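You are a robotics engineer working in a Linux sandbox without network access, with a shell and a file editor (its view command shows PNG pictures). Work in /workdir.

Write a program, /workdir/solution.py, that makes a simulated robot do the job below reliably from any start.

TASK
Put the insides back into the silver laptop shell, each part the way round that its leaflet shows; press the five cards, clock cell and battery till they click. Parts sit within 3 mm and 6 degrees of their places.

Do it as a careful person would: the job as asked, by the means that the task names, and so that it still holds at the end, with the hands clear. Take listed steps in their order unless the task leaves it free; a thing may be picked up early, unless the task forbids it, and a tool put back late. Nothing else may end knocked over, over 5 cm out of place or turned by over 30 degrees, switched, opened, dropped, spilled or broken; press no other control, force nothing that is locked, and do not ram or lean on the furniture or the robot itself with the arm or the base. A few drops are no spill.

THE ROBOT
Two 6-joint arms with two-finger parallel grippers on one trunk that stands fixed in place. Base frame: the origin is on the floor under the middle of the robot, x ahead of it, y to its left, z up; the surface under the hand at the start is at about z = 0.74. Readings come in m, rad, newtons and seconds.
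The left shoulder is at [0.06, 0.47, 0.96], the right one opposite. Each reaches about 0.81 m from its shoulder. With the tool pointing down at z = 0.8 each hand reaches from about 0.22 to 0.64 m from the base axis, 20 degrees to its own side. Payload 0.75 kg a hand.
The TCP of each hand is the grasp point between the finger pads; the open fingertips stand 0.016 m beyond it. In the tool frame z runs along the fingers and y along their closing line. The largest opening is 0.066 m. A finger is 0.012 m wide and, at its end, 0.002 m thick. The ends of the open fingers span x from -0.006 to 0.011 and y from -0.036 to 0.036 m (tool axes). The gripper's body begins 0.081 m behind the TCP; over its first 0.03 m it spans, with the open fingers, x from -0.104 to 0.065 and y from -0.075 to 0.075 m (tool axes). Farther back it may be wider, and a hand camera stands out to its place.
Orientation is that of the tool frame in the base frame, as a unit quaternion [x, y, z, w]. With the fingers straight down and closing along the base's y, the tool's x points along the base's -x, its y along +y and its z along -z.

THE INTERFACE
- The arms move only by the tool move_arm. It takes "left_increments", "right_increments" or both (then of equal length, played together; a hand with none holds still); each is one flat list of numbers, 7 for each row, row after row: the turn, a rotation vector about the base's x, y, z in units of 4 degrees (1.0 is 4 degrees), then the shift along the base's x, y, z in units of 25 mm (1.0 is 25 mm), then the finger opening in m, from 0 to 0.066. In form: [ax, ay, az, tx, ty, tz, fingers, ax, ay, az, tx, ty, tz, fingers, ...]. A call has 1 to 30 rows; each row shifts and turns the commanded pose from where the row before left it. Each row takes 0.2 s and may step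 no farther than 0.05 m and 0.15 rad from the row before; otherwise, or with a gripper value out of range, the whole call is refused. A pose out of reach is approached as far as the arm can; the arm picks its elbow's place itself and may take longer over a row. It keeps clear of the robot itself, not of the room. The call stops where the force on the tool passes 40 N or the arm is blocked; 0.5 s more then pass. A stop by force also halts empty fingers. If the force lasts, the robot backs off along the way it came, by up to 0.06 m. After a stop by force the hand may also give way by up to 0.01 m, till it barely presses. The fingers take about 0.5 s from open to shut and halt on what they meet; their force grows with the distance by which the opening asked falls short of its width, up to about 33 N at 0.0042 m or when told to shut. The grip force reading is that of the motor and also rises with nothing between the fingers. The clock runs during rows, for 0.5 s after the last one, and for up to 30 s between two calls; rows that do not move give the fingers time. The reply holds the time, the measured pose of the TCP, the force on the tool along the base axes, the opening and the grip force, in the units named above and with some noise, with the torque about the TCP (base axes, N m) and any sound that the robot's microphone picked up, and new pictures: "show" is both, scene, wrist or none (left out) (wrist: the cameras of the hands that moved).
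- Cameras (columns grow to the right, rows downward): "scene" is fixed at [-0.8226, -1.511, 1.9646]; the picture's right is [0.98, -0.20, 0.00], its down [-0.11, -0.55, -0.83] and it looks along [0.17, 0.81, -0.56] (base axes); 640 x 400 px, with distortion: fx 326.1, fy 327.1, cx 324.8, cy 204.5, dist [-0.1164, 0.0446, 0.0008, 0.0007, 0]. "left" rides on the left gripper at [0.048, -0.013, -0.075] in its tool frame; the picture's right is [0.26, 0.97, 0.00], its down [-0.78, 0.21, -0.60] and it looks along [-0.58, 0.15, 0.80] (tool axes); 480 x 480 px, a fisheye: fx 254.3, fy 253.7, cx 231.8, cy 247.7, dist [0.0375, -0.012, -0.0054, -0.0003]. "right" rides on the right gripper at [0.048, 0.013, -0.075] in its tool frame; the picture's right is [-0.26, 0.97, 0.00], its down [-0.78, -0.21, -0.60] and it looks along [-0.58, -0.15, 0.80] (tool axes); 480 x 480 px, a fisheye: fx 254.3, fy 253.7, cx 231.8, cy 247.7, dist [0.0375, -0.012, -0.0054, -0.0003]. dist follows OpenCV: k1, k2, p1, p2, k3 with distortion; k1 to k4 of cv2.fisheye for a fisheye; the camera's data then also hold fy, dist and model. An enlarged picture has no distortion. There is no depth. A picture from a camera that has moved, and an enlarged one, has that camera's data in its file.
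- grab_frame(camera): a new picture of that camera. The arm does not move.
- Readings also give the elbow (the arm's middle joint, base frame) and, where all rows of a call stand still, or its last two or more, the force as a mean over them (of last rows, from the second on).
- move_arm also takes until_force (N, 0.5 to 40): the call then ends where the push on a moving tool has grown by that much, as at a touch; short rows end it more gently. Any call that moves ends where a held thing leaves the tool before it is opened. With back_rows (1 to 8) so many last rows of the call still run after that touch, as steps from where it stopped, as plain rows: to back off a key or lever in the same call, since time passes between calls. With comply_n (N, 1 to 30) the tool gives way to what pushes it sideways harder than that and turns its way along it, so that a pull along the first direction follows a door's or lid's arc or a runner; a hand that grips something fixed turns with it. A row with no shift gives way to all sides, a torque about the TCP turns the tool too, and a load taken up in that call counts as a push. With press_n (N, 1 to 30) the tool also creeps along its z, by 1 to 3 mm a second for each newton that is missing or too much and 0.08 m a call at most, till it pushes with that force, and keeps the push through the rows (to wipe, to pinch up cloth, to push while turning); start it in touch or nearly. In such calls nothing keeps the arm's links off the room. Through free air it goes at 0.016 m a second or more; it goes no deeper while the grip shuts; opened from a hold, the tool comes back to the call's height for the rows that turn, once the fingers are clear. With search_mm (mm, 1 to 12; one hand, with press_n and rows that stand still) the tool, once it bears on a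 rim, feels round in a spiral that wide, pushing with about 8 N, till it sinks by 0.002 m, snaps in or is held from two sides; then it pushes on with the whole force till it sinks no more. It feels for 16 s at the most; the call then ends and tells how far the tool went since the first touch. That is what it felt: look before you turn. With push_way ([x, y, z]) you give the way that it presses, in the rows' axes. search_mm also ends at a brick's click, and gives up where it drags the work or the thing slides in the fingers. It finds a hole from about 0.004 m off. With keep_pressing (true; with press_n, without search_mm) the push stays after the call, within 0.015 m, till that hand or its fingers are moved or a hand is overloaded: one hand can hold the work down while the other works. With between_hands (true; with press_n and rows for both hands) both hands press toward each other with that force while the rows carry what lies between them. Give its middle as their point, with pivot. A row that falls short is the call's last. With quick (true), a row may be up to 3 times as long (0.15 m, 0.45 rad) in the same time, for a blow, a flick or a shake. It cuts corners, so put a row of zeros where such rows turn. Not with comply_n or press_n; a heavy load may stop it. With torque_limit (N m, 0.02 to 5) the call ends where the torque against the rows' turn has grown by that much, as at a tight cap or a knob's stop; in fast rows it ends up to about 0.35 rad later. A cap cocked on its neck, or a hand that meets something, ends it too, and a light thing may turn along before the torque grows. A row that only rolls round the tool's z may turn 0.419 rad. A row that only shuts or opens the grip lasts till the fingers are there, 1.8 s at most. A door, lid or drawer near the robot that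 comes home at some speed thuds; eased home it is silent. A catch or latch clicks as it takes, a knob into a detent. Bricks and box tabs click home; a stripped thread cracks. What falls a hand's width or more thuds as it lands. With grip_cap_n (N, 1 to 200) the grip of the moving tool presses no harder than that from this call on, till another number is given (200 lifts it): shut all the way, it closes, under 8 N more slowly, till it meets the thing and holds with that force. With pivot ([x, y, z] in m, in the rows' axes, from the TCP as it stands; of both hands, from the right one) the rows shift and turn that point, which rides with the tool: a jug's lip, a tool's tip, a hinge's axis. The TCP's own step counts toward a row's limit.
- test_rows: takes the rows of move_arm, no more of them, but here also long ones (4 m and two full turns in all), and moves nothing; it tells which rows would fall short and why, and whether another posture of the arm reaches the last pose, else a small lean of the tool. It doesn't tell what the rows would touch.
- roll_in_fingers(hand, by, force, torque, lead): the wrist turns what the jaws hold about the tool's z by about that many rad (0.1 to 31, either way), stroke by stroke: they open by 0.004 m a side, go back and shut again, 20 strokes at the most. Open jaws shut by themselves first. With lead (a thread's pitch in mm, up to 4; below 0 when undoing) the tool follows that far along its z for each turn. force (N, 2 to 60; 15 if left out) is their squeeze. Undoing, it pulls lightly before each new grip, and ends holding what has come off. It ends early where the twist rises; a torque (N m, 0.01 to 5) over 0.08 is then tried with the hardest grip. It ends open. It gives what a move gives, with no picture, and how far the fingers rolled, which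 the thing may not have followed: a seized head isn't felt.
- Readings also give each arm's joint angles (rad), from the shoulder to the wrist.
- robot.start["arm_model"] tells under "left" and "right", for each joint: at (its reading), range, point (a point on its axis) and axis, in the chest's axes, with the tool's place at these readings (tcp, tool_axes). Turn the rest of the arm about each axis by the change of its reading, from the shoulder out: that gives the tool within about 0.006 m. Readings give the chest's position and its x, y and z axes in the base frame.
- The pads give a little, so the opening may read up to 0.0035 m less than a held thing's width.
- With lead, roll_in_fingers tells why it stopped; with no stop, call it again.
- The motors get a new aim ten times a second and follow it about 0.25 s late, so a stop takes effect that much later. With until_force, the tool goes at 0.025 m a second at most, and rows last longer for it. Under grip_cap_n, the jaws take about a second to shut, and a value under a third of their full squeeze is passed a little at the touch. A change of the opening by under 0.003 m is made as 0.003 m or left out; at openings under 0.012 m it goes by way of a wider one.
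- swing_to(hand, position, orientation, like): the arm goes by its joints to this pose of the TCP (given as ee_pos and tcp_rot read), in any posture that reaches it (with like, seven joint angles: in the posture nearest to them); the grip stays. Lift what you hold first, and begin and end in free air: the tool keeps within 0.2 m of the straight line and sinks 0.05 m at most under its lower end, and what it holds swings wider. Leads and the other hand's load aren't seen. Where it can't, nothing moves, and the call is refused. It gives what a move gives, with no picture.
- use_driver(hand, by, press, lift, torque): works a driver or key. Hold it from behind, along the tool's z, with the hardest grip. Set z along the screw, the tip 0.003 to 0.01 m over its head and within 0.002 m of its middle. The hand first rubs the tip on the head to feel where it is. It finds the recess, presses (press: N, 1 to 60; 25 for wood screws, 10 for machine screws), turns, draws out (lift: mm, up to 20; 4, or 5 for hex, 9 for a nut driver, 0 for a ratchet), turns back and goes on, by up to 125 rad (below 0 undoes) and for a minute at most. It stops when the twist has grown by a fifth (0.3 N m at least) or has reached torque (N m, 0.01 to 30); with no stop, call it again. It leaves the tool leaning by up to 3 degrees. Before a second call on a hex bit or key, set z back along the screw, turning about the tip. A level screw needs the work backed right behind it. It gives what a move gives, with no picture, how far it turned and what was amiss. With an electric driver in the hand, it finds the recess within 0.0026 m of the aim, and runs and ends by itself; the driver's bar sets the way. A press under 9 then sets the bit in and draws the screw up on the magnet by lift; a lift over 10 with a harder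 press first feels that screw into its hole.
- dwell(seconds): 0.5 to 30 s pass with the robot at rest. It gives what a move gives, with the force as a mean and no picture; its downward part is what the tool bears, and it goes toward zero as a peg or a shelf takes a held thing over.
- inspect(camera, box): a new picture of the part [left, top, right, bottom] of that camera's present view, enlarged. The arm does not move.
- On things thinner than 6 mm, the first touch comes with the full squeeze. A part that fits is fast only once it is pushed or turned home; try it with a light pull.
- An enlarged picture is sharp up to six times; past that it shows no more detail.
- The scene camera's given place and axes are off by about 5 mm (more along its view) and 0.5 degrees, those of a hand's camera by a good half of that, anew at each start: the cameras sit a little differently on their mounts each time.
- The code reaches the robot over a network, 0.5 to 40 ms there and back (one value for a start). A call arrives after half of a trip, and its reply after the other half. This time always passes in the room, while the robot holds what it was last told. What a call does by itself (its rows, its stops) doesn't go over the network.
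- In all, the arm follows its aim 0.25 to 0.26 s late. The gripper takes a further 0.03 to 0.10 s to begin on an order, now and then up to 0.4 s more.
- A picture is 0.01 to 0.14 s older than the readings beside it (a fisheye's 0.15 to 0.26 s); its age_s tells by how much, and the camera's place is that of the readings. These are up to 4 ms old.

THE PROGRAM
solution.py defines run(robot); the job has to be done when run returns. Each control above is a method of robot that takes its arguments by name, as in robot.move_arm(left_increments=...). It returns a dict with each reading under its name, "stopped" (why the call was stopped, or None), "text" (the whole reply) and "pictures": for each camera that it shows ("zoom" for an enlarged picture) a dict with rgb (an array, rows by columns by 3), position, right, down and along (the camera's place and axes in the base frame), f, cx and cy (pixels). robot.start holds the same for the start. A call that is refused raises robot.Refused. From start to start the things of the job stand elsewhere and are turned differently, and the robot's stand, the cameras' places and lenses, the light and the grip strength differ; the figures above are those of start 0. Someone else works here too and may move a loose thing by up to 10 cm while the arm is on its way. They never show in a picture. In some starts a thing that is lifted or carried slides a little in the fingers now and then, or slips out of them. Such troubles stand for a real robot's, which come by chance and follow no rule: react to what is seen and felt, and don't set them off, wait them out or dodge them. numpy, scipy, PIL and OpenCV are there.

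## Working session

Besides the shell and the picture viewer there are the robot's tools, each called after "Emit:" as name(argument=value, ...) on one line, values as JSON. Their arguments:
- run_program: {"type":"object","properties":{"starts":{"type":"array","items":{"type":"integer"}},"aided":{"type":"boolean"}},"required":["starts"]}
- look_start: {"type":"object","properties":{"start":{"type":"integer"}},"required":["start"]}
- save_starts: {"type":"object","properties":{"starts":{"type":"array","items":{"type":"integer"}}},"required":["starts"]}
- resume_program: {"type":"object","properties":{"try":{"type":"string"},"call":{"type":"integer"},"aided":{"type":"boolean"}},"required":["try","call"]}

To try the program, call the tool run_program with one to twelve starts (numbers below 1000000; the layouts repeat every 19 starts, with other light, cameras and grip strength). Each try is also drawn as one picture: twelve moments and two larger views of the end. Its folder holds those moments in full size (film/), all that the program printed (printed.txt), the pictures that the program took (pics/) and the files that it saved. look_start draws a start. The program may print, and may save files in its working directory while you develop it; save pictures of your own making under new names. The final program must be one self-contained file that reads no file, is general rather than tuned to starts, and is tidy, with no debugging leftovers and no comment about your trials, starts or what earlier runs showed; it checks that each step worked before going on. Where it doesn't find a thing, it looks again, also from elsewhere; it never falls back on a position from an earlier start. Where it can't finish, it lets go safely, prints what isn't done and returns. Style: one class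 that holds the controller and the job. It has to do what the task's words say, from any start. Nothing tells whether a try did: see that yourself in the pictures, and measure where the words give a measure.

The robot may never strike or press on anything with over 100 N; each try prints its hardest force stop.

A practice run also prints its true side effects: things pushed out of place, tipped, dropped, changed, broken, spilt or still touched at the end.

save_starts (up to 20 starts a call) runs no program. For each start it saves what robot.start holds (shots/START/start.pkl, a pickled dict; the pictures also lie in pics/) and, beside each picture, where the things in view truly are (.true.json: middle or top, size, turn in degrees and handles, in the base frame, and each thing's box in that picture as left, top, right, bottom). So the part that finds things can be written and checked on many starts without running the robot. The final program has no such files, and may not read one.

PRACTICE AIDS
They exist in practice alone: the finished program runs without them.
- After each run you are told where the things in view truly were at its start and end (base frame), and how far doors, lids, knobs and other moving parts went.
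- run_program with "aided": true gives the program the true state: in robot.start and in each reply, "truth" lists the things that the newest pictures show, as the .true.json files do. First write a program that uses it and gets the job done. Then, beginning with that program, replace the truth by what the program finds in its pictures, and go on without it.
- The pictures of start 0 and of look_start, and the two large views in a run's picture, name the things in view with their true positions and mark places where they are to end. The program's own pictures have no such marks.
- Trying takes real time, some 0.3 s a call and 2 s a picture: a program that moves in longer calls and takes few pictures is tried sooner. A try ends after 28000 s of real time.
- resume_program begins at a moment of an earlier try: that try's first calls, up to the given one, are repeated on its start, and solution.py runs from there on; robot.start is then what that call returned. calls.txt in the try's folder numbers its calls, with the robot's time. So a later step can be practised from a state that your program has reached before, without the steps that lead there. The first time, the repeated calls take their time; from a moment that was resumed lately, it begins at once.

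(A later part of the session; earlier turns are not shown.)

```bash
cd /workdir; cat src/q_handle.py src/p_plan.py
```

```text
    # Taking parts and putting them down.

    def pinch(self, hand, part):
        """Shuts the fingers with the squeeze that suits a part; gives their gap."""
        self.play(hand, [], opening=0, wait=1, grip_cap_n=HANDLING[part.kind].squeeze)
        return self.reading[hand + '_finger_gap']

    def approach(self, part, leg):
        """Brings the open fingers down round a part, after a last look at it; gives their opening."""
        hand = leg.hand
        gaps = np.minimum(leg.width + MM * np.array([14, 10, 7, 5, 3.5]), WIDEST)
        points = apply(part.pose @ leg.tip, np.array([gripper(gap) for gap in gaps])) + UP * 2 * MM
        roomiest = gaps[clearance(points, self.things(part), 1.5 * MM).argmax()]
        opening = AROUND_PLATE if part.lying else max(roomiest, .012)
        depth = min(corners(part.solids)[:, 2].max() - leg.tip[2, 3], .014)
        self.travel(hand, shifted(part.pose @ leg.tip, UP * (depth + .014)), opening=opening, wait=3)

        views = self.masked([self.snapshot(hand, self.middle(part), self.span(part))], part)
        found = refit(part.solids, part.pose, views, doubts(part.kind, .003, .002, .02, .04))
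        if found.quality > (.35 if part.lying else .5):
            self.update(part, found.pose)
        elif not leg.rough:
            raise RuntimeError('it has moved')

        goal = part.pose @ leg.tip
        touch = self.hover(hand, shifted(goal, UP * max(depth + .003, .006)))
        grounded = part.kind in (*CARDS, *FALLEN) and part.pose[2, 3] < self.table + PEDESTAL - 3 * MM
        stop = -2.5 * MM * min(2, part.misses + grounded)
        height = self.lower(hand, goal, stop, depth if opening < leg.width + .006 else -2 * MM, touch)
        if not stop - MM < height < 2.5 * MM:
            self.hop(hand, goal, 3 * MM)
            self.lower(hand, goal, stop, -2 * MM, touch)
        return opening

    def pick(self, part, leg):
        """Pinches a part, and checks by the fingers' gap that it is between them."""
        opening = self.approach(part, leg)
        gap = self.pinch(leg.hand, part)
        least = min(pinch[3] for pinch in PINCHES[part.kind]) * MM if leg.rough else leg.width
        if not max(.002, least - .008) < gap < leg.width + .005:
            part.misses += 1
            self.release(leg.hand, opening)
            raise RuntimeError('the fingers missed it')
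        place = inverse(self.tip(leg.hand)) @ part.pose
        place[1, 3] = inverse(leg.tip)[1, 3]
        self.held[leg.hand] = SimpleNamespace(part=part, place=place, width=min(leg.width, gap + .0035), seen=False)
        part.misses, part.placed = 0, False

    def measure_hold(self, hand, again=False):
        """Looks how the held part lies in the fingers. Once that is known, it can only have slid between the pads."""
        hold, tip, error = self.held[hand], self.tip(hand), .002 if again else .003
        part, guess = hold.part, tip @ hold.place
        view = self.snapshot(hand, self.middle(part, guess), self.span(part))
        solids, trust = part.solids, 1
        if part.kind == 'hinge':
            view, solids, trust = hide(view, bodies(solids[3:], guess)), solids[:3], np.array([1, 1, .3, .3, .3, .3])
        doubt = np.array(doubts(part.kind, error, error, .08, .08))
        if again:
            closing = np.square(hold.place[1, :3])
            least = .3 * MM * np.repeat([1, 2 / self.span(part)], 3)
            doubt = doubt * np.sqrt(np.abs(np.r_[1 - closing, closing])) + least

        found = (fit if part.lying else refit)(solids, guess, [view], doubt * trust, 2 * error)
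        if found.quality < .7 and not part.lying:
            score = 1.2 * merit(found)
            for tilt in (0, .1, -.1, .2, -.2):
                slid = fit(solids, tip @ pose(UP * 2 * MM, turn([0, tilt, 0])) @ hold.place, [view], doubt, 2 * error)
                if slid.quality > .55 and merit(slid) > score:
                    found, score = slid, merit(slid)
        change = difference(found.pose, guess)
        if found.quality > (.33 if norm(change[:3]) < 2.5 * MM and norm(change[3:]) < 5 * DEG else .45):
            hold.place, hold.seen = inverse(tip) @ found.pose, True
        elif not part.lying:
            raise RuntimeError('it is not in the fingers as it should be')

    def lose(self, hand):
        """Notes that the held part has fallen, to be sought under the hand."""
        hold, self.held[hand] = self.held[hand], None
        place = self.tip(hand) @ hold.place
        hold.part.pose = flat(*place[:2, 3], self.surface(place[:3, 3], hold.part), yaw_of(place))
        self.dropped.add(hold.part.kind)
        raise RuntimeError('it slipped out of the fingers')

    def release(self, hand, opening=None):
        """Opens the fingers a little and draws them up. A plate on edge is first left to settle between them."""
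        hold, self.held[hand] = self.held[hand], None
        if hold:
            hold.part.pose = self.tip(hand) @ hold.place
        self.play(hand, [], opening=opening or max(hold.width + .0035, .012), wait=2, grip_cap_n=200)
        if hold and hold.part.lying:
            self.play(hand, [], wait=3)
            self.play(hand, [], opening=AROUND_PLATE, wait=3)
        tip = self.tip(hand)
        self.move(hand, shifted(tip, UP * .006), pace=.002)
        self.move(hand, self.raised(hand, self.tip(hand), tip[2, 3] + .03), pace=.01)

    def over(self, hand, place, height):
        """The pose of the fingertips with the held part some way above a place."""
        return shifted(place @ inverse(self.held[hand].place), UP * height)

    def put_down(self, hand, place):
        hold, height = self.held[hand], .016
        self.travel(hand, self.over(hand, place, .026), wait=3)
        if hold.seen:
            with suppress(RuntimeError):
                self.measure_hold(hand, again=True)
                height = .005
        touch = self.hover(hand, self.over(hand, place, height))
        self.lower(hand, place, -.01, 0, touch)
        self.release(hand)
        if hold.part.lying:
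            hold.part.pose = flat(*hold.part.pose[:2, 3], place[2, 3], yaw_of(hold.part.pose))

    def tip_over(self, hand):
        """Turns the held part on toward its proper side and lets go of it as low as the hand can get over free mat."""
        part, width, start = self.held[hand].part, self.held[hand].width, self.tip(hand)
        turned = pose(rotation=tool_axes(0, (76 if 'jack' in part.kind else 112) * DEG - np.arcsin(start[2, 0])))
        turned[2, 3] = max(.013 - apply(turned, BODY)[:, 2].min(), .003 - self.bulk(hand, turned)[:, 2].min())
        places = self.free_places(part)
        places = places[places[:, 2, 3] < self.table + .002]
        tips = places @ turned
        rooms = clearance(places[:, None, :3, 3] - UP * .1, self.things(), self.span(part) / 2 + .02)
        costs = self.strain(hand, flat(0, 0, .01) @ tips, True) + 5 * norm((tips - start)[:, :3, 3]) - 150 * rooms
        for best in np.argsort(costs)[:np.isfinite(costs).sum()]:
            if clearance(self.bulk(hand, tips[best]), self.things()) > .008:
                break
        else:
            raise RuntimeError('there is no room to turn it over')
        self.travel(hand, shifted(tips[best], UP * .008))
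        self.move(hand, tips[best], pace=.002, wait=2)
        self.release(hand, width + .014)
        part.pose = flat(*part.pose[:2, 3], self.table, yaw_of(places[best]))

    # Putting parts into their places.

    def dab(self, hand, goal, height, touch):
        """As long as the held part rests on a rim, sets it down again on a widening spiral. Gives its last height."""
        hold, top = self.held[hand], height
        handling, overhang = HANDLING[hold.part.kind], -apply(inverse(hold.place), gripper(hold.width))[:, 2].min()
        depth = handling.rim - handling.drop
        for count in range(1, 13):
            if height < max(handling.drop + .35 * depth, overhang + .9 * MM, top - .7 * depth):
                break
            spot = shifted(goal, .3 * MM * np.sqrt(count) * np.array([np.cos(2.4 * count), np.sin(2.4 * count), 0]))
            self.hop(hand, spot, 3.5 * MM)
            top, height = max(top, height), self.lower(hand, spot, -.004, height, touch)
        return height

    def rub(self, hand, goal):
        """Rubs a long part round on its rim, more firmly with each round, so that one end after the other drops in."""
        ring = np.array([turn(UP * angle)[0] for angle in np.arange(20) * np.pi / 10] + [np.zeros(3)] * 3)
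        for force in (.7, 1.4, 2.1, 2.8):
            miss, _ = self.steering(hand, goal)
            if miss[2] > -2.5 * MM:
                break
            tip = shifted(self.tip(hand), (*miss[:2], 0))
            path = [self.solve(hand, shifted(tip, 1.5 * MM * ray)) for ray in ring]
            self.play(hand, path, push=force * np.cross(ring, UP) - 2 * UP, free=False)

    def insert(self, hand, home):
        """Brings the held part over its place, lines the two up by sight and feels it in."""
        hold = self.held[hand]
        part, rim = hold.part, HANDLING[hold.part.kind].rim
        target, part.clicks = part.base.pose @ home, self.clicks
        self.travel(hand, self.over(hand, target, .026), wait=3)
        self.measure_hold(hand, again=True)
        view = self.snapshot(hand, target[:3, 3], max(self.span(part) + .04, .13))
        goal = self.register(part.base, hide(view, bodies(part.solids, self.tip(hand) @ hold.place))) @ home
        touch = self.hover(hand, self.over(hand, goal, rim + 4.5 * MM))
        height = self.lower(hand, goal, -.004, rim, touch)
        if part.kind == 'battery':
            self.rub(hand, goal)
        else:
            height = self.dab(hand, goal, height, touch)
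        if part.kind == 'hinge' and height > .8 * rim:
            raise RuntimeError('it does not go on to its pins')
        if part.lying:
            self.lay_down(hand)
        else:
            self.release(hand)

    def inspect(self, part):
        """Looks at a part and at what it sits on; tells whether it is in its place.
        A small part that will not click takes two views to show its height and tilt.
        The battery and the cell only have to lie near enough to be pressed in."""
        roughly = part.kind in ('battery', 'cell')
        play = 2 if roughly else 1.25 if part.placed else 1
        miss = inverse(part.base.pose @ part.home) @ part.pose
        seats = [flat(0, 0, 0, yaw * DEG) for yaw in EQUAL_TURNS.get(part.kind, [0])]
        seat = min(seats, key=lambda turned: abs(yaw_of(inverse(turned) @ miss)))
        views, doubt, points = [], doubts(part.kind, .003, .003, .08, .08), corners(part.solids)
        for wish in None, (90, 20):
            view = self.look(self.middle(part), self.span(part) + .03, wish=wish)
            base = self.register(part.base, view, part)
            views += self.masked([view], part)
            views[-1].camera = inverse(base @ part.home) @ view.camera
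            found = max(fit(part.solids, seat, views, doubt, .005), refit(part.solids, miss, views, doubt, .005),
                        key=merit)
            miss = found.pose if found.quality > .5 else miss
            offset, height = norm(miss[:2, 3]), (apply(miss, points) - points)[:, 2].max()
            askew = 0 if part.kind == 'cell' else abs(yaw_of(inverse(seat) @ miss))
            part.placed = (found.quality > .55 and offset < 2.2 * MM * play and askew < 4 * DEG * play
                           and (roughly or height < 3.2 * MM * play))
            if part.placed and part.kind in (*CLICKING, *PLATES, 'board') or found.quality > .75 and offset > 4 * MM:
                break
        self.update(part, part.base.pose @ part.home @ (flat(*miss[:2, 3], 0, yaw_of(miss)) if part.placed else miss))
        return part.placed

    def press(self, part):
        """Presses a part down with the shut fingers, harder and harder, until it clicks."""
        top = UP * corners(part.solids)[:, 2].max()
        tips = [part.pose @ pose(top, tool_axes(heading * DEG, lean * DEG))
                for heading in range(0, 360, 30) for lean in range(-18, 49, 6)]
        tips = np.array([shifted(tip, UP * abs(tip[2, 0]) * 5 * MM) for tip in tips])
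        free = clearance(apply(tips, gripper(0)), self.things(part)) > 2 * MM
        costs = np.where(free, [self.strain(hand, tips) + 4 * tips[:, 2, 0] ** 2 for hand in HANDS], np.inf)
        if not np.isfinite(costs).any():
            raise RuntimeError('it cannot be reached to press it')
        hand, tip = HANDS[costs.argmin() // len(tips)], tips[costs.argmin() % len(tips)]
        self.travel(hand, shifted(tip, UP * .02), opening=0, grip_cap_n=10)
        self.hover(hand, shifted(tip, UP * .003))
        for force in (8, 13, 19, 25, 30):
            stopped = self.send(hand, [self.aim[hand]] * 8, press_n=force, push_way=[0, 0, -1])
            part.clicked = self.clicks > part.clicks
            if stopped or part.clicked:
                break
        self.move(hand, shifted(self.tip(hand), UP * .02), pace=.005)
        if not part.clicked:
            raise RuntimeError('it did not click')

    def deliver(self, part, leg, away):
        """Puts the held part in its place or, failing that, somewhere better; tells whether it got there."""
        hand, hold = leg.hand, self.held[leg.hand]
        if leg.towed:
            self.move(hand, *flat(0, 0, .004) @ self.tow_path(part, leg.relay) @ inverse(hold.place), pace=.008)
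            self.release(hand)
            return True
        self.move(hand, shifted(self.tip(hand), UP * .02), pace=.005)
        if part.kind in FALLEN and leg.relay is None:
            self.tip_over(hand)
            return True
        if not leg.rough and part.kind not in FALLEN:
            self.measure_hold(hand)
            grip = grip_set(part.kind, [shifted(inverse(hold.place), UP * .9 * MM)], [hold.width], [0])
            leg = self.route(part, grip, np.array([[0 if other == hand else np.inf] for other in HANDS]), away)
        if np.isfinite(leg.cost) and leg.relay is None:
            self.insert(hand, leg.home)
            return self.inspect(part)
        self.put_down(hand, part.pose if leg.relay is None else leg.relay)
        return leg.relay is not None

    def fetch(self, part, away=None):
        """One leg of a part's way. A grip with which that does not work out is shunned from then on."""
        leg = self.plan(part, away)
        if leg:
            part.shunned.append(leg.tip)
            self.pick(part, leg)
            if self.deliver(part, leg, away):
                part.shunned.pop()
        elif away is None:
            self.make_room(part)
        else:
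            raise RuntimeError(f'the {part.kind} is in its way')

    def put_aside(self, part, point):
        self.locate(part)
        if part.kind not in PINCHES:
            raise RuntimeError(f'the {part.kind} is in its way')
        self.fetch(part, point)

    def make_room(self, part):
        """Puts aside the loose part that lies nearest to one that is hemmed in."""
        point = part.pose[:3, 3]
        others = [other for other in self.loose(part) if other.kind in PINCHES]
        distances = [norm(other.pose[:3, 3] - point) for other in others]
        if min(distances, default=np.inf) >= ROOM + .1:
            raise RuntimeError('there is no way to bring it to its place')
        self.put_aside(others[np.argmin(distances)], point)

    def clear_place(self, part):
        """Puts aside the loose parts that lie where one belongs."""
        own = part.lying or part
        home = part.base.pose @ own.home
        for other in self.loose(part):
            if clearance(apply(home, footprint(own.solids)) - UP * .02, [other]) < -2 * MM:
                self.put_aside(other, home[:3, 3])

    # Planning which hand takes a part, how, and by way of which places.

    def strain(self, hand, tips, blind=False):
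        """How awkward poses are for an arm and, unless it goes blind, its camera; infinite where they are too much."""
        above = flat(0, 0, .03) @ tips
        spare = np.minimum(leeway(self.solve(hand, tips)), leeway(self.solve(hand, above)) + .05)
        slant = np.arccos(tips[..., 2, :3] @ unit(LENS[hand]))
        cost = (.08 / np.maximum(spare, .01) + np.square(np.maximum(0, slant / DEG - 40) / 15)
                + 5 * np.square(1 - self.headroom(hand, tips)))
        return np.where((spare > .05) & (blind | (slant < 63 * DEG)) & self.allowed(hand, tips), cost, np.inf)

    def strains(self, places, options):
        """The strain by place, hand and grip."""
        tips = places[..., None, :, :] @ options.tips
        return np.stack([self.strain(hand, tips, options.rough) for hand in HANDS], -2)

    def efforts(self, part, place, options):
        """The cost by hand and grip of holding a part at a place: the strain, and the want of room for the fingers."""
        room = clearance(apply(place, options.points), self.things(part))
        crowding = np.where(room > .1 * MM, .8 * MM / (np.maximum(room, 0) + .5 * MM), np.inf)
        return self.strains(place, options) + crowding

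    def giving(self, part, home, options):
        """The cost by hand and grip of putting a part in its place. A fallen one is to be tipped over instead. That
        takes a grip that leans far back, best at the end that goes up; the jack always goes over toward its own x."""
        if part.kind not in FALLEN:
            return self.efforts(part, part.base.pose @ home, options)
        back = options.tips[:, :3, 0]
        able = (back[:, 2] > .38) & ((back[:, 0] < -.5) | (FALLEN[part.kind] != 'jack'))
        costs = 7 - 12 * back[:, 2] + 40 * (back * options.tips[:, :3, 3]).sum(1)
        return np.tile(np.where(able, costs, np.inf), (len(HANDS), 1))

    def free_places(self, part):
        """Poses where a part could be put down for a while, on the mat or on the shell's floor."""
        outside = product(np.arange(-.45, .46, .03), np.arange(-.33, .34, .03))
        spots = [(x, y, 0) for x, y in outside if abs(x) > .2 or abs(y) > .14]
        spots += product(np.arange(-.16, .17, .02), np.arange(-.093, .1, .0155), [.004])
        spots = [spot for spot, (x, y, _) in zip(spots, apply(self.shell.pose, spots))
                 if .245 < x < .68 and cv2.pointPolygonTest(self.mat, (x, y), True) > .045]
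        local = np.array([flat(*spot, yaw * DEG) for spot in spots for yaw in range(0, 360, 30)])
        places, spacing = self.shell.pose @ local, max(.008, norm(corners(part.solids)).max() / 5)
        points = apply(places, footprint(part.solids, spacing)) - UP * .02
        fittings = SimpleNamespace(solids=self.shell.solids[1:], pose=self.shell.pose)
        free = clearance(points, [fittings, *self.things(part, self.shell)]) > .007
        return places[free & ((local[:, 2, 3] > 0) | (clearance(points, [self.shell]) > .007))]

    def tow_path(self, part, place):
        return np.array([nudged(part.pose, difference(place, part.pose) * share) for share in np.linspace(.1, 1, 7)])

    def tow_places(self, part):
        """Poses that a part can be dragged to in a straight line. It keeps well away from the hinges, which would
        topple, and from the pads, which it would take along."""
        moves = product(np.arange(-.14, .03, .02), np.arange(-.24, .25, .03), range(-60, 61, 15))
        paths = np.array([self.tow_path(part, nudged(part.pose, (x, y, 0, 0, 0, yaw * DEG))) for x, y, yaw in moves])
        points = apply(paths, footprint(part.solids, .02)) - UP * .02
        free = clearance(points, self.things(part)).min(1) > .006
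        for thing in self.loose(part) + self.clutter:
            if thing.kind in ('hinge', 'pad'):
                rooms = clearance(points, [thing], .025)
                free &= rooms.min(1) >= rooms[:, 0]
        return paths[free, -1]

    def route(self, part, options, taking, away=None):
        """The cheapest next leg of a part's way: a hand, a grip, and the relay to put it down at (None for its place).
        `taking` is the cost so far by hand and grip. With `away` it is only to be put aside, far from that point."""
        rough = options.rough[0]
        aside, towed = rough or away is not None, rough and part.kind in TOWING
        thin = FALLEN.get(part.kind, part.kind) in THIN
        detour, hovering = (6, UP * 1.5 * MM) if thin else (3, 0)
        homes = [part.home @ flat(0, 0, 0, yaw * DEG) for yaw in EQUAL_TURNS.get(part.kind, [0])]
        costs = taking + np.array([self.giving(part, home, options) for home in homes]) + (np.inf if aside else 0)
        turned, hand, grip = np.unravel_index(costs.argmin(), costs.shape)
        best = SimpleNamespace(cost=costs.min(), hand=HANDS[hand], grip=grip, relay=None, home=homes[turned])

        places = [] if best.cost < detour + 2 else self.tow_places(part) if towed else self.free_places(part)
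        if away is not None:
            far = norm(places[:, :3, 3] - away) > max(ROOM, norm(part.pose[:3, 3] - away) + .1)
            places = places[far & (places[:, 2, 3] < self.table + .002)]
        if len(places):
            later = grips(part.kind)
            giving = np.min([self.giving(part, home, later) for home in homes], 0)
            giving = np.minimum(giving, 8 if aside and np.isfinite(giving).any() else np.inf) + later.costs
            hopes = np.concatenate([
                (self.strains(some, options) + taking).min((1, 2)) + (self.strains(some, later) + giving).min((1, 2))
                for some in np.array_split(places, len(places) // 40 + 1)])
            for count, index in enumerate(np.argsort(hopes)[:300]):
                if hopes[index] + detour >= best.cost or count > 20 and best.relay is not None:
                    break
                place = places[index]
                costs = taking + self.efforts(part, shifted(place, hovering), options)
                for midway in self.tow_path(part, place) if towed else ():
                    costs = costs + self.efforts(part, midway, options) / 100
                cost = costs.min() + (self.efforts(part, place, later) + giving).min() + detour
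                if cost < best.cost:
                    hand, grip = np.unravel_index(costs.argmin(), costs.shape)
                    best = SimpleNamespace(cost=cost, hand=HANDS[hand], grip=grip, relay=place)
        best.tip, best.width, best.rough, best.towed = options.tips[best.grip], options.widths[best.grip], rough, towed
        return best

    def plan(self, part, away=None):
        """How to take a part and where to, if at all. One that cannot be pinched well is first brought nearer."""
        for rough in (False, True):
            options = grips(part.kind, rough)
            taking = self.efforts(part, part.pose, options) + options.costs
            taking += sum(2.5 * np.exp(-np.square(options.tips - tip).sum((1, 2)) / .2) for tip in part.shunned)
            keep = np.flatnonzero(np.isfinite(taking).any(0))
            if len(keep):
                options = SimpleNamespace(**{key: values[keep] for key, values in vars(options).items()})
                leg = self.route(part, options, taking[:, keep], away)
                if np.isfinite(leg.cost):
                    return leg
        return None
```

```bash
cd /workdir; cat src/r_plates.py src/z_job.py
```

```text
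    # The caddy and the drive.

    def easiest(self, part, paths, costs, gap, margin):
        """Out of some paths for the fingertips, the easiest that an arm can follow without touching other things."""
        totals = []
        for hand in HANDS:
            smooth = np.abs(np.diff(self.solve(hand, paths), axis=1)).max((1, 2)) < 1.2
            totals.append(np.where(smooth, self.strain(hand, paths).mean(1) + costs, np.inf))
        for index in np.argsort(totals, axis=None)[:np.isfinite(totals).sum()]:
            hand, choice = divmod(index, len(paths))
            if clearance(apply(paths[choice], gripper(gap)), self.things(part), margin).min() >= margin:
                return SimpleNamespace(hand=HANDS[hand], choice=choice, path=paths[choice], gap=gap,
                                       cost=totals[hand][choice])
        return None

    def berths(self, part):
        """Poses along the shell's rim where a plate can be tipped up, each with the easiest way to do that."""
        paths, costs = levers(part.kind, 15)
        paths = np.concatenate([flat(-.006, 0, 0) @ paths[:, :1], paths], 1)
        tried = [place for kind, place in self.tried_berths if kind == part.kind]
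        others, found = self.things(part, *self.assembly(self.shell)), []
        for side in range(4):
            out, along = np.roll(SHELL_HALVES, side)
            frame, back = self.shell.pose @ quarter(side), -out - PLATES[part.kind][0] / 2
            for across in np.arange(.004 - along, along - .004, .012):
                place = frame @ flat(back, across, 0)
                grip = frame @ flat(back, np.clip(across, .028 - along, along - .028), 0)
                worn = sum(norm((place - before)[:3, 3]) < .04 for before in tried) > 2
                if worn or clearance(apply(place, footprint(part.solids)), others) <= .004:
                    continue
                berth = self.easiest(part, grip @ paths, costs, WIDEST, 1.5 * MM)
                if berth:
                    berth.place, berth.grip = place, grip
                    berth.cost += 4 * max(0, abs(across) + .06 - along) / .06
                    found.append(berth)
        return found

    def pushing(self, part, side, places, heights=None):
        """The easiest way, if any, to push a plate toward a side, through poses that are turned to that side.
        Fingers that start near the table's edge keep higher, so that they cannot catch on it."""
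        length, _, gap = halves(part.kind, side)
        rears = np.array([places[0] @ flat(-.005, 0, 0), *places]) @ flat(-length, 0, 0)
        heights = heights or ((4.5, 7) if cv2.pointPolygonTest(self.mat, rears[0, :2, 3], True) > .035 else (7,))
        for shut in (False, True) if norm(rears[-1, :3, 3] - rears[0, :3, 3]) < .09 else (False,):
            tips, costs = pushers(part.kind, heights, shut)
            push = self.easiest(part, rears @ tips[:, None], costs, 0 if shut else gap, .6 * MM)
            if push:
                push.places = places
                return push
        return None

    def floor_plan(self, part):
        """Functions that tell how far points x + i y lie from other things, and how far inside the mat's edge."""
        step, (taken, mat) = .002, np.zeros((2, 900, 900), np.uint8)
        for thing in self.things(part):
            for solid in thing.solids:
                outline = apply(thing.pose, level(solid, 0))[:, :2]
                cv2.fillConvexPoly(taken, np.int32(np.rint((outline + (0, .9)) / step)), 1)
        cv2.fillConvexPoly(mat, np.int32((self.mat + (0, .9)) / step), 1)

        def gauge(mask):
            distances = cv2.distanceTransform(mask, cv2.DIST_L2, 5) * step
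            return lambda points: distances[tuple(
                np.clip(np.rint(np.array([points.imag + .9, points.real]) / step), 0, 899).astype(int))]

        return gauge(1 - taken), gauge(mat)

    def push_graph(self, part, berths):
        """Spots (x + i y, yaw) for a plate: its own, the berths', and free ones scattered over the mat between them.
        With them goes a function that tells which steady motions from a spot keep clear and on the mat."""
        room, inland = self.floor_plan(part)
        edge = .3 * PLATES[part.kind][0]
        tips = np.array([(1, 1), (-1, 1), (-1, -1), (1, -1), (1, 1)]) * PLATES[part.kind][:2] / 2 @ (1, 1j)
        outline = np.concatenate([np.linspace(start, end, 8, endpoint=False) for start, end in pairwise(tips)])
        places = part.pose, *(berth.place for berth in berths)
        known = np.array([(complex(*place[:2, 3]), yaw_of(place)) for place in places])
        random = np.random.default_rng(0).random((3, 90000))
        spots = np.c_[.15 + .55 * random[0] + 1.4j * (random[1] - .5), 2 * np.pi * random[2]]
        spots = spots[inland(spots[:, 0]) > edge]
        for point in outline:
            spots = spots[room(spots[:, 0] + np.exp(1j * spots[:, 1]) * point) > .007]
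        detour = np.abs(spots[:, 0] - known[0, 0]) + np.abs(spots[:, :1] - known[1:, 0]).min(1)

        def passable(start, way, angle):
            positions, headings = glide(start, way, angle, np.linspace(0, 1, 11))
            rooms = room(positions[..., None] + headings[..., None] * outline).min(2)
            needed = np.minimum(np.linspace(rooms[:, 0], rooms[:, -1], 11).T - .002, .005)
            on_mat = inland(positions) >= np.minimum(inland(positions[:, :1]), .9 * edge)
            return (rooms >= needed).all(1) & (rooms[:, 1:-2] > 0).all(1) & on_mat.all(1)

        return np.vstack([known, spots[np.argsort(detour * random[0, :len(spots)] ** .3)[:2000]]]), passable

    def push_reach(self, part, spots):
        """By side and spot: which of the ways to push a plate are within an arm's reach."""
        tips = np.concatenate([pushers(part.kind, (4.5,), shut)[0] for shut in (False, True)])
        places = level_poses(spots[:, 0], np.exp(1j * spots[:, 1]), self.table)[:, None]
        rears = (places @ quarter(side) @ flat(-halves(part.kind, side)[0], 0, 0) for side in range(4))
        return np.array([np.hstack([self.allowed(hand, rear @ tips) for hand in HANDS]) for rear in rears])

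    def push_between(self, part, start, end):
        """The easiest way, if any, to push a plate steadily from one spot to another."""
        way, angle = twist(start, end)
        side, across, _ = thrust(part.kind, way, angle)
        positions, headings = glide(start, way, angle, np.linspace(0, 1, int(abs(way) / .012) + 2))
        return self.pushing(part, side, level_poses(positions, headings * 1j ** side, self.table) @ flat(0, across, 0))

    def next_push(self, part, berths):
        """The first of the fewest steady pushes that take a plate to a berth, if there are any, by an A* search."""
        spots, passable = self.push_graph(part, berths)
        able, count = self.push_reach(part, spots), len(berths)
        ends = np.array([berth.cost / 3 for berth in berths])
        remaining = np.r_[0, ends, 1 + (3 * np.abs(spots[count + 1:, :1] - spots[1:count + 1, 0]) + ends).min(1)]
        brink = 100 * np.maximum(0, STAND + .03 + .5 * PLATES[part.kind][0] - spots[:, 0].real)
        queue, firsts, waiting = [(0, 0, 0, 0)], {}, np.ones(len(spots), bool)
        while queue:
            _, cost, here, before = heappop(queue)
            if not waiting[here]:
                continue
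            if here:
                push = self.push_between(part, spots[before], spots[here])
                if not push:
                    continue
                firsts[here] = firsts.get(before, push)
                if here <= count:
                    return firsts[here]
            waiting[here] = False
            way, angle = twist(spots[here], spots)
            side, _, slip = thrust(part.kind, way, angle)
            totals = cost + 1 + 3 * np.abs(way) + .5 * slip ** 2 + brink
            near = np.flatnonzero((slip < 1) & (np.abs(way) < .2) & waiting)
            near = near[(able[side[near], here] & able[side[near], near]).any(1)]
            for index in near[passable(spots[here], way[near], angle[near])]:
                heappush(queue, (totals[index] + remaining[index], totals[index], index, here))
        return None

    def shove(self, part, push):
        hand, first, places = push.hand, push.path[0], push.places
        self.travel(hand, shifted(first, UP * .025), opening=push.gap, grip_cap_n=200)
        touch = self.hover(hand, shifted(first, UP * .012))
        if self.lower(hand, first, 0, -1, touch) > 3 * MM:
            self.withdraw(hand)
            raise RuntimeError('the fingers met something beside it')
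        self.move(hand, *push.path[1:], pace=.007, push=.7 * places[len(places) // 2, :3, 0], free=False)
        reached = places[norm(push.path[1:, :3, 3] - self.tip(hand)[:3, 3]).argmin()]
        self.withdraw(hand, -.004 * reached[:3, 0])
        self.update(part, reached @ inverse(places[0]) @ part.pose)

    def lever(self, part, berth, offset, vigour):
        """Presses a plate, which lies at an offset from its berth, against the shell with one finger's pad and tips
        it up on to its foot. The foot wedges the shell aside by about half the plate's thickness."""
        hand, ahead, (length, _, thickness) = berth.hand, berth.place[:3, 0], PLATES[part.kind]
        path = flat(*(offset - ahead * (offset @ ahead))) @ (berth.grip @ levers(part.kind, 2)[0][berth.choice])
        first = shifted(path[0], ahead * (offset @ ahead - .006))
        self.travel(hand, shifted(first, UP * .025), opening=WIDEST, grip_cap_n=200)
        touch = self.hover(hand, shifted(first, UP * .012))
        self.lower(hand, first, 0, -1, touch)
        self.move(hand, path[0], pace=.003, push=2 * ahead, free=False, wait=2)
        miss = (self.tip(hand) - path[0])[:3, 3]
        if abs(miss @ ahead) > .007:
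            self.withdraw(hand, -.004 * ahead)
            raise RuntimeError('it does not lie against the shell')

        angles = np.radians(np.arange(2, 91, 2))[:, None]
        along, onward = ahead * np.cos(angles) - UP * np.sin(angles), ahead * np.sin(angles) + UP * np.cos(angles)
        push = along * np.interp(angles, np.radians([0, 60, 80, 90]), [3.5, 6, 5, 2]) + onward * np.cos(angles)
        rim = self.surface(apply(berth.place, (length / 2 + MM, 0, 0)), part) - self.table
        overhang = np.maximum(0, thickness * np.sin(angles) - rim * np.abs(np.tan(angles)))
        yielding = vigour * thickness * np.interp(angles, np.radians([50, 90]), [0, .55])
        shifts = miss * (1, 1, 0) + ahead * (overhang + yielding)
        joints = [self.solve(hand, shifted(tip, shift)) for tip, shift in zip(path[1:], shifts)]
        self.play(hand, joints, push=vigour * push, free=False, wait=2)
        self.move(hand, shifted(self.tip(hand), UP * .012), pace=.002)
        self.withdraw(hand)

    def stand_up(self, part, berth):
        """Sets a plate on edge, more vigorously with each try, and takes it to be an upright part from then on."""
        kind, ahead, offset = part.kind, berth.place[:3, 0], (part.pose - berth.place)[:3, 3] * (1, 1, 0)
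        tries = sum(other == kind for other, _ in self.tried_berths)
        self.tried_berths.append((kind, berth.place))
        self.lever(part, berth, offset, min(1.4, 1 + .2 * tries))
        part.lying = SimpleNamespace(kind=kind, solids=part.solids, home=part.home, pose=flat(*offset) @ berth.place)
        self.reshape(part, 'upright ' + kind)
        part.home = part.home @ flat(-SHORT[kind], 0, 0) @ tipped(kind, SLANT) @ upright(kind)
        backed = shifted(part.lying.pose, -ahead * (offset @ ahead + PLATES[kind][2]))
        part.pose = backed @ tipped(kind, np.pi / 2) @ upright(kind)
        before = self.shell.pose
        self.follow_shell(part.pose[:3, 3] + .1 * ahead)
        part.pose = self.shell.pose @ inverse(before) @ part.pose

    def flatten(self, part, place):
        """Takes an upright plate to be a lying one again."""
        self.reshape(part, part.lying.kind)
        part.home, part.pose, part.lying, part.misses = part.lying.home, place, None, 0

    def lay_down(self, hand):
        """Lets a plate that stands on its foot at a slant down into the shell, as gently as there is room for."""
        hold, tip = self.held[hand], self.tip(hand)
        kind = hold.part.lying.kind
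        place = tip @ hold.place @ inverse(upright(kind)) @ inverse(tipped(kind, SLANT))
        place = flat(*place[:2, 3], self.table + .004, yaw_of(place)) @ flat(min(SHORT[kind], .006), 0, 0)
        paths, drops = lowerings(kind)
        paths, costs = place @ paths, np.full(len(paths), np.inf)
        for index in np.flatnonzero(np.isfinite(self.strain(hand, paths).sum(1))):
            swing = norm(turn_vector(paths[index, 0, :3, :3] @ tip[:3, :3].T))
            room = clearance(apply(paths[index], gripper(UNDER_PLATE)), self.things(), .0015).min()
            costs[index] = drops[index] / 3 + 4 * swing + 5e3 * (.0015 - room)
        self.held[hand] = None
        self.flatten(hold.part, place)
        self.play(hand, [], opening=UNDER_PLATE, wait=3, grip_cap_n=200)
        self.move(hand, *paths[costs.argmin()], pace=.004)
        self.withdraw(hand)

    def nudge(self, part):
        """Pushes a plate that lies on or near its place toward it, from the side where it stands out most.
        While it does not budge, the other sides are tried in turn. Over a pad the fingers catch just its top edge."""
        home, choices = part.base.pose @ part.home, []
        if abs(yaw_of(inverse(home) @ part.pose)) > 30 * DEG:
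            raise RuntimeError('it lies across the shell')
        for side in range(4):
            frame, (length, width, _) = home @ quarter(side), halves(part.kind, side)
            rear = apply(inverse(frame) @ part.pose @ quarter(side), [(-length, -width, 0), (-length, width, 0)])
            out, across, height = -length - rear[:, 0].min(), rear[:, 1].mean(), max(0, rear[:, 2].mean())
            places = frame @ [flat(x, across, height) for x in np.linspace(-out, .002, 5)]
            choices.append((min(out, .003) + height / 2, side, places))
        _, side, places = sorted(choices, reverse=True)[part.misses % 4]
        edge = PLATES[part.kind][2] / MM - 2.5
        push = self.pushing(part, side, places, (3, 4, 5, 6, 7, 8)) or self.pushing(part, side, places, (edge,))
        if not push:
            raise RuntimeError('the fingers have no room to push it home')
        self.shove(part, push)

    def coax(self, part):
        """One step for a plate that lies flat: a nudge if it is in the shell, else a push or tipping it up."""
        before = (inverse(self.shell.pose) @ part.pose)[:3, 3]
        if np.all(np.abs(before[:2]) < SHELL_HALVES):
            if part.misses > 5:
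                raise RuntimeError('it is stuck short of its place')
            self.nudge(part)
            self.inspect(part)
            budged = norm((inverse(self.shell.pose) @ part.pose)[:3, 3] - before) >= MM
            part.misses = 0 if budged else part.misses + 1
            return
        berths, push = self.berths(part), None
        for berth in berths:
            miss = inverse(berth.place) @ part.pose
            short, aside, askew = -miss[0, 3], abs(miss[1, 3]), abs(yaw_of(miss))
            if short < .015 and aside < .007 and askew < 6 * DEG:
                self.stand_up(part, berth)
                return
            if short < .035 and aside < .007 and askew < 20 * DEG:
                push = self.pushing(part, 0, np.array([part.pose, *self.tow_path(part, berth.place)]))
        if berths and not push:
            push = self.next_push(part, berths)
        if push:
            self.shove(part, push)
        else:
            self.make_room(part)

    # The job.

    def done(self, part):
        return part.placed and (part.clicked or part.kind not in CLICKING)

    def due(self, part):
        """Whether the parts that go under one are in."""
        return all(other.placed for other in self.parts if other.kind in UNDER.get(part.kind, []))

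    def let_go(self):
        """Puts down whatever is held, where it was taken from, and lifts the hands."""
        for hand in HANDS:
            with suppress(*self.troubles):
                if self.held[hand]:
                    self.put_down(hand, self.held[hand].part.pose)
            with suppress(*self.troubles):
                if self.held[hand]:
                    self.release(hand)
                elif self.tip(hand)[2, 3] < self.table + .04:
                    self.withdraw(hand)

    def recover(self, part):
        """After a setback: frees the hands and looks how things stand."""
        self.let_go()
        with suppress(*self.troubles):
            home = (part.base.pose @ part.home)[:3, 3]
            self.follow_shell((self.shell.pose[:3, 3] + 2 * home) / 3)
            if part.pose is not None and not part.lying and norm(part.pose[:2, 3] - home[:2]) < .008:
                self.inspect(part)

    def advance(self, part):
        """Takes a part one step nearer to its place."""
        part.trouble = 'it would not go into its place'
        self.clear_place(part)
        self.pair_off(part)
        self.locate(part)
        if part.kind in PLATES:
            self.coax(part)
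        else:
            self.fetch(part)

    def work_on(self, part):
        """Goes on with one part until it is done or has had too many setbacks.
        One that does not click when pressed twice is taken out and put in again."""
        attempts, patience = (32, 8) if part.kind in PLATES or part.lying else (14, 6)
        setbacks = presses = 0
        for _ in range(attempts):
            try:
                if part.placed and presses < 2:
                    presses += 1
                    self.press(part)
                else:
                    presses = 0
                    self.advance(part)
            except self.troubles as trouble:
                part.trouble, setbacks = str(trouble), setbacks + 1
                self.recover(part)
            if self.done(part) or setbacks >= patience or part.pose is None:
                return

    def review(self):
        """Looks again at the parts that are neither latched nor held down by others."""
        for part in self.parts:
            if part.placed and part.kind not in (*CLICKING, *join(UNDER.values())):
                part.trouble = 'it has not stayed in its place'
                with suppress(*self.troubles):
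                    self.inspect(part)

    def assemble(self, parts):
        """Goes through some parts in their order, and up to twice more for any that are left undone."""
        for _ in range(3):
            self.sweep()
            for part in parts:
                if not self.done(part) and self.due(part):
                    if part.kind == 'caddy':
                        self.sweep()  # The plates are pushed across the table, which has to be known afresh.
                    self.work_on(part)
            self.review()
            if all(map(self.done, parts)):
                return

    def run(self):
        """Does the job. The tall hinges are easily knocked out, so they wait till all else is in."""
        try:
            self.calibrate()
            self.assemble([part for part in self.parts if part.kind != 'hinge'])
            self.assemble(self.parts)
        except self.troubles as trouble:
            print(f'The work broke off: {trouble}.')
        self.let_go()
        for hand in HANDS:
            with suppress(*self.troubles):
                self.travel(hand, PARKED[hand], opening=WIDEST)
        for part in self.parts:
            if not self.done(part):
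                print(f'Not done: the {part.kind} ({part.trouble}).')


def run(robot):
    LaptopAssembler(robot).run()
```

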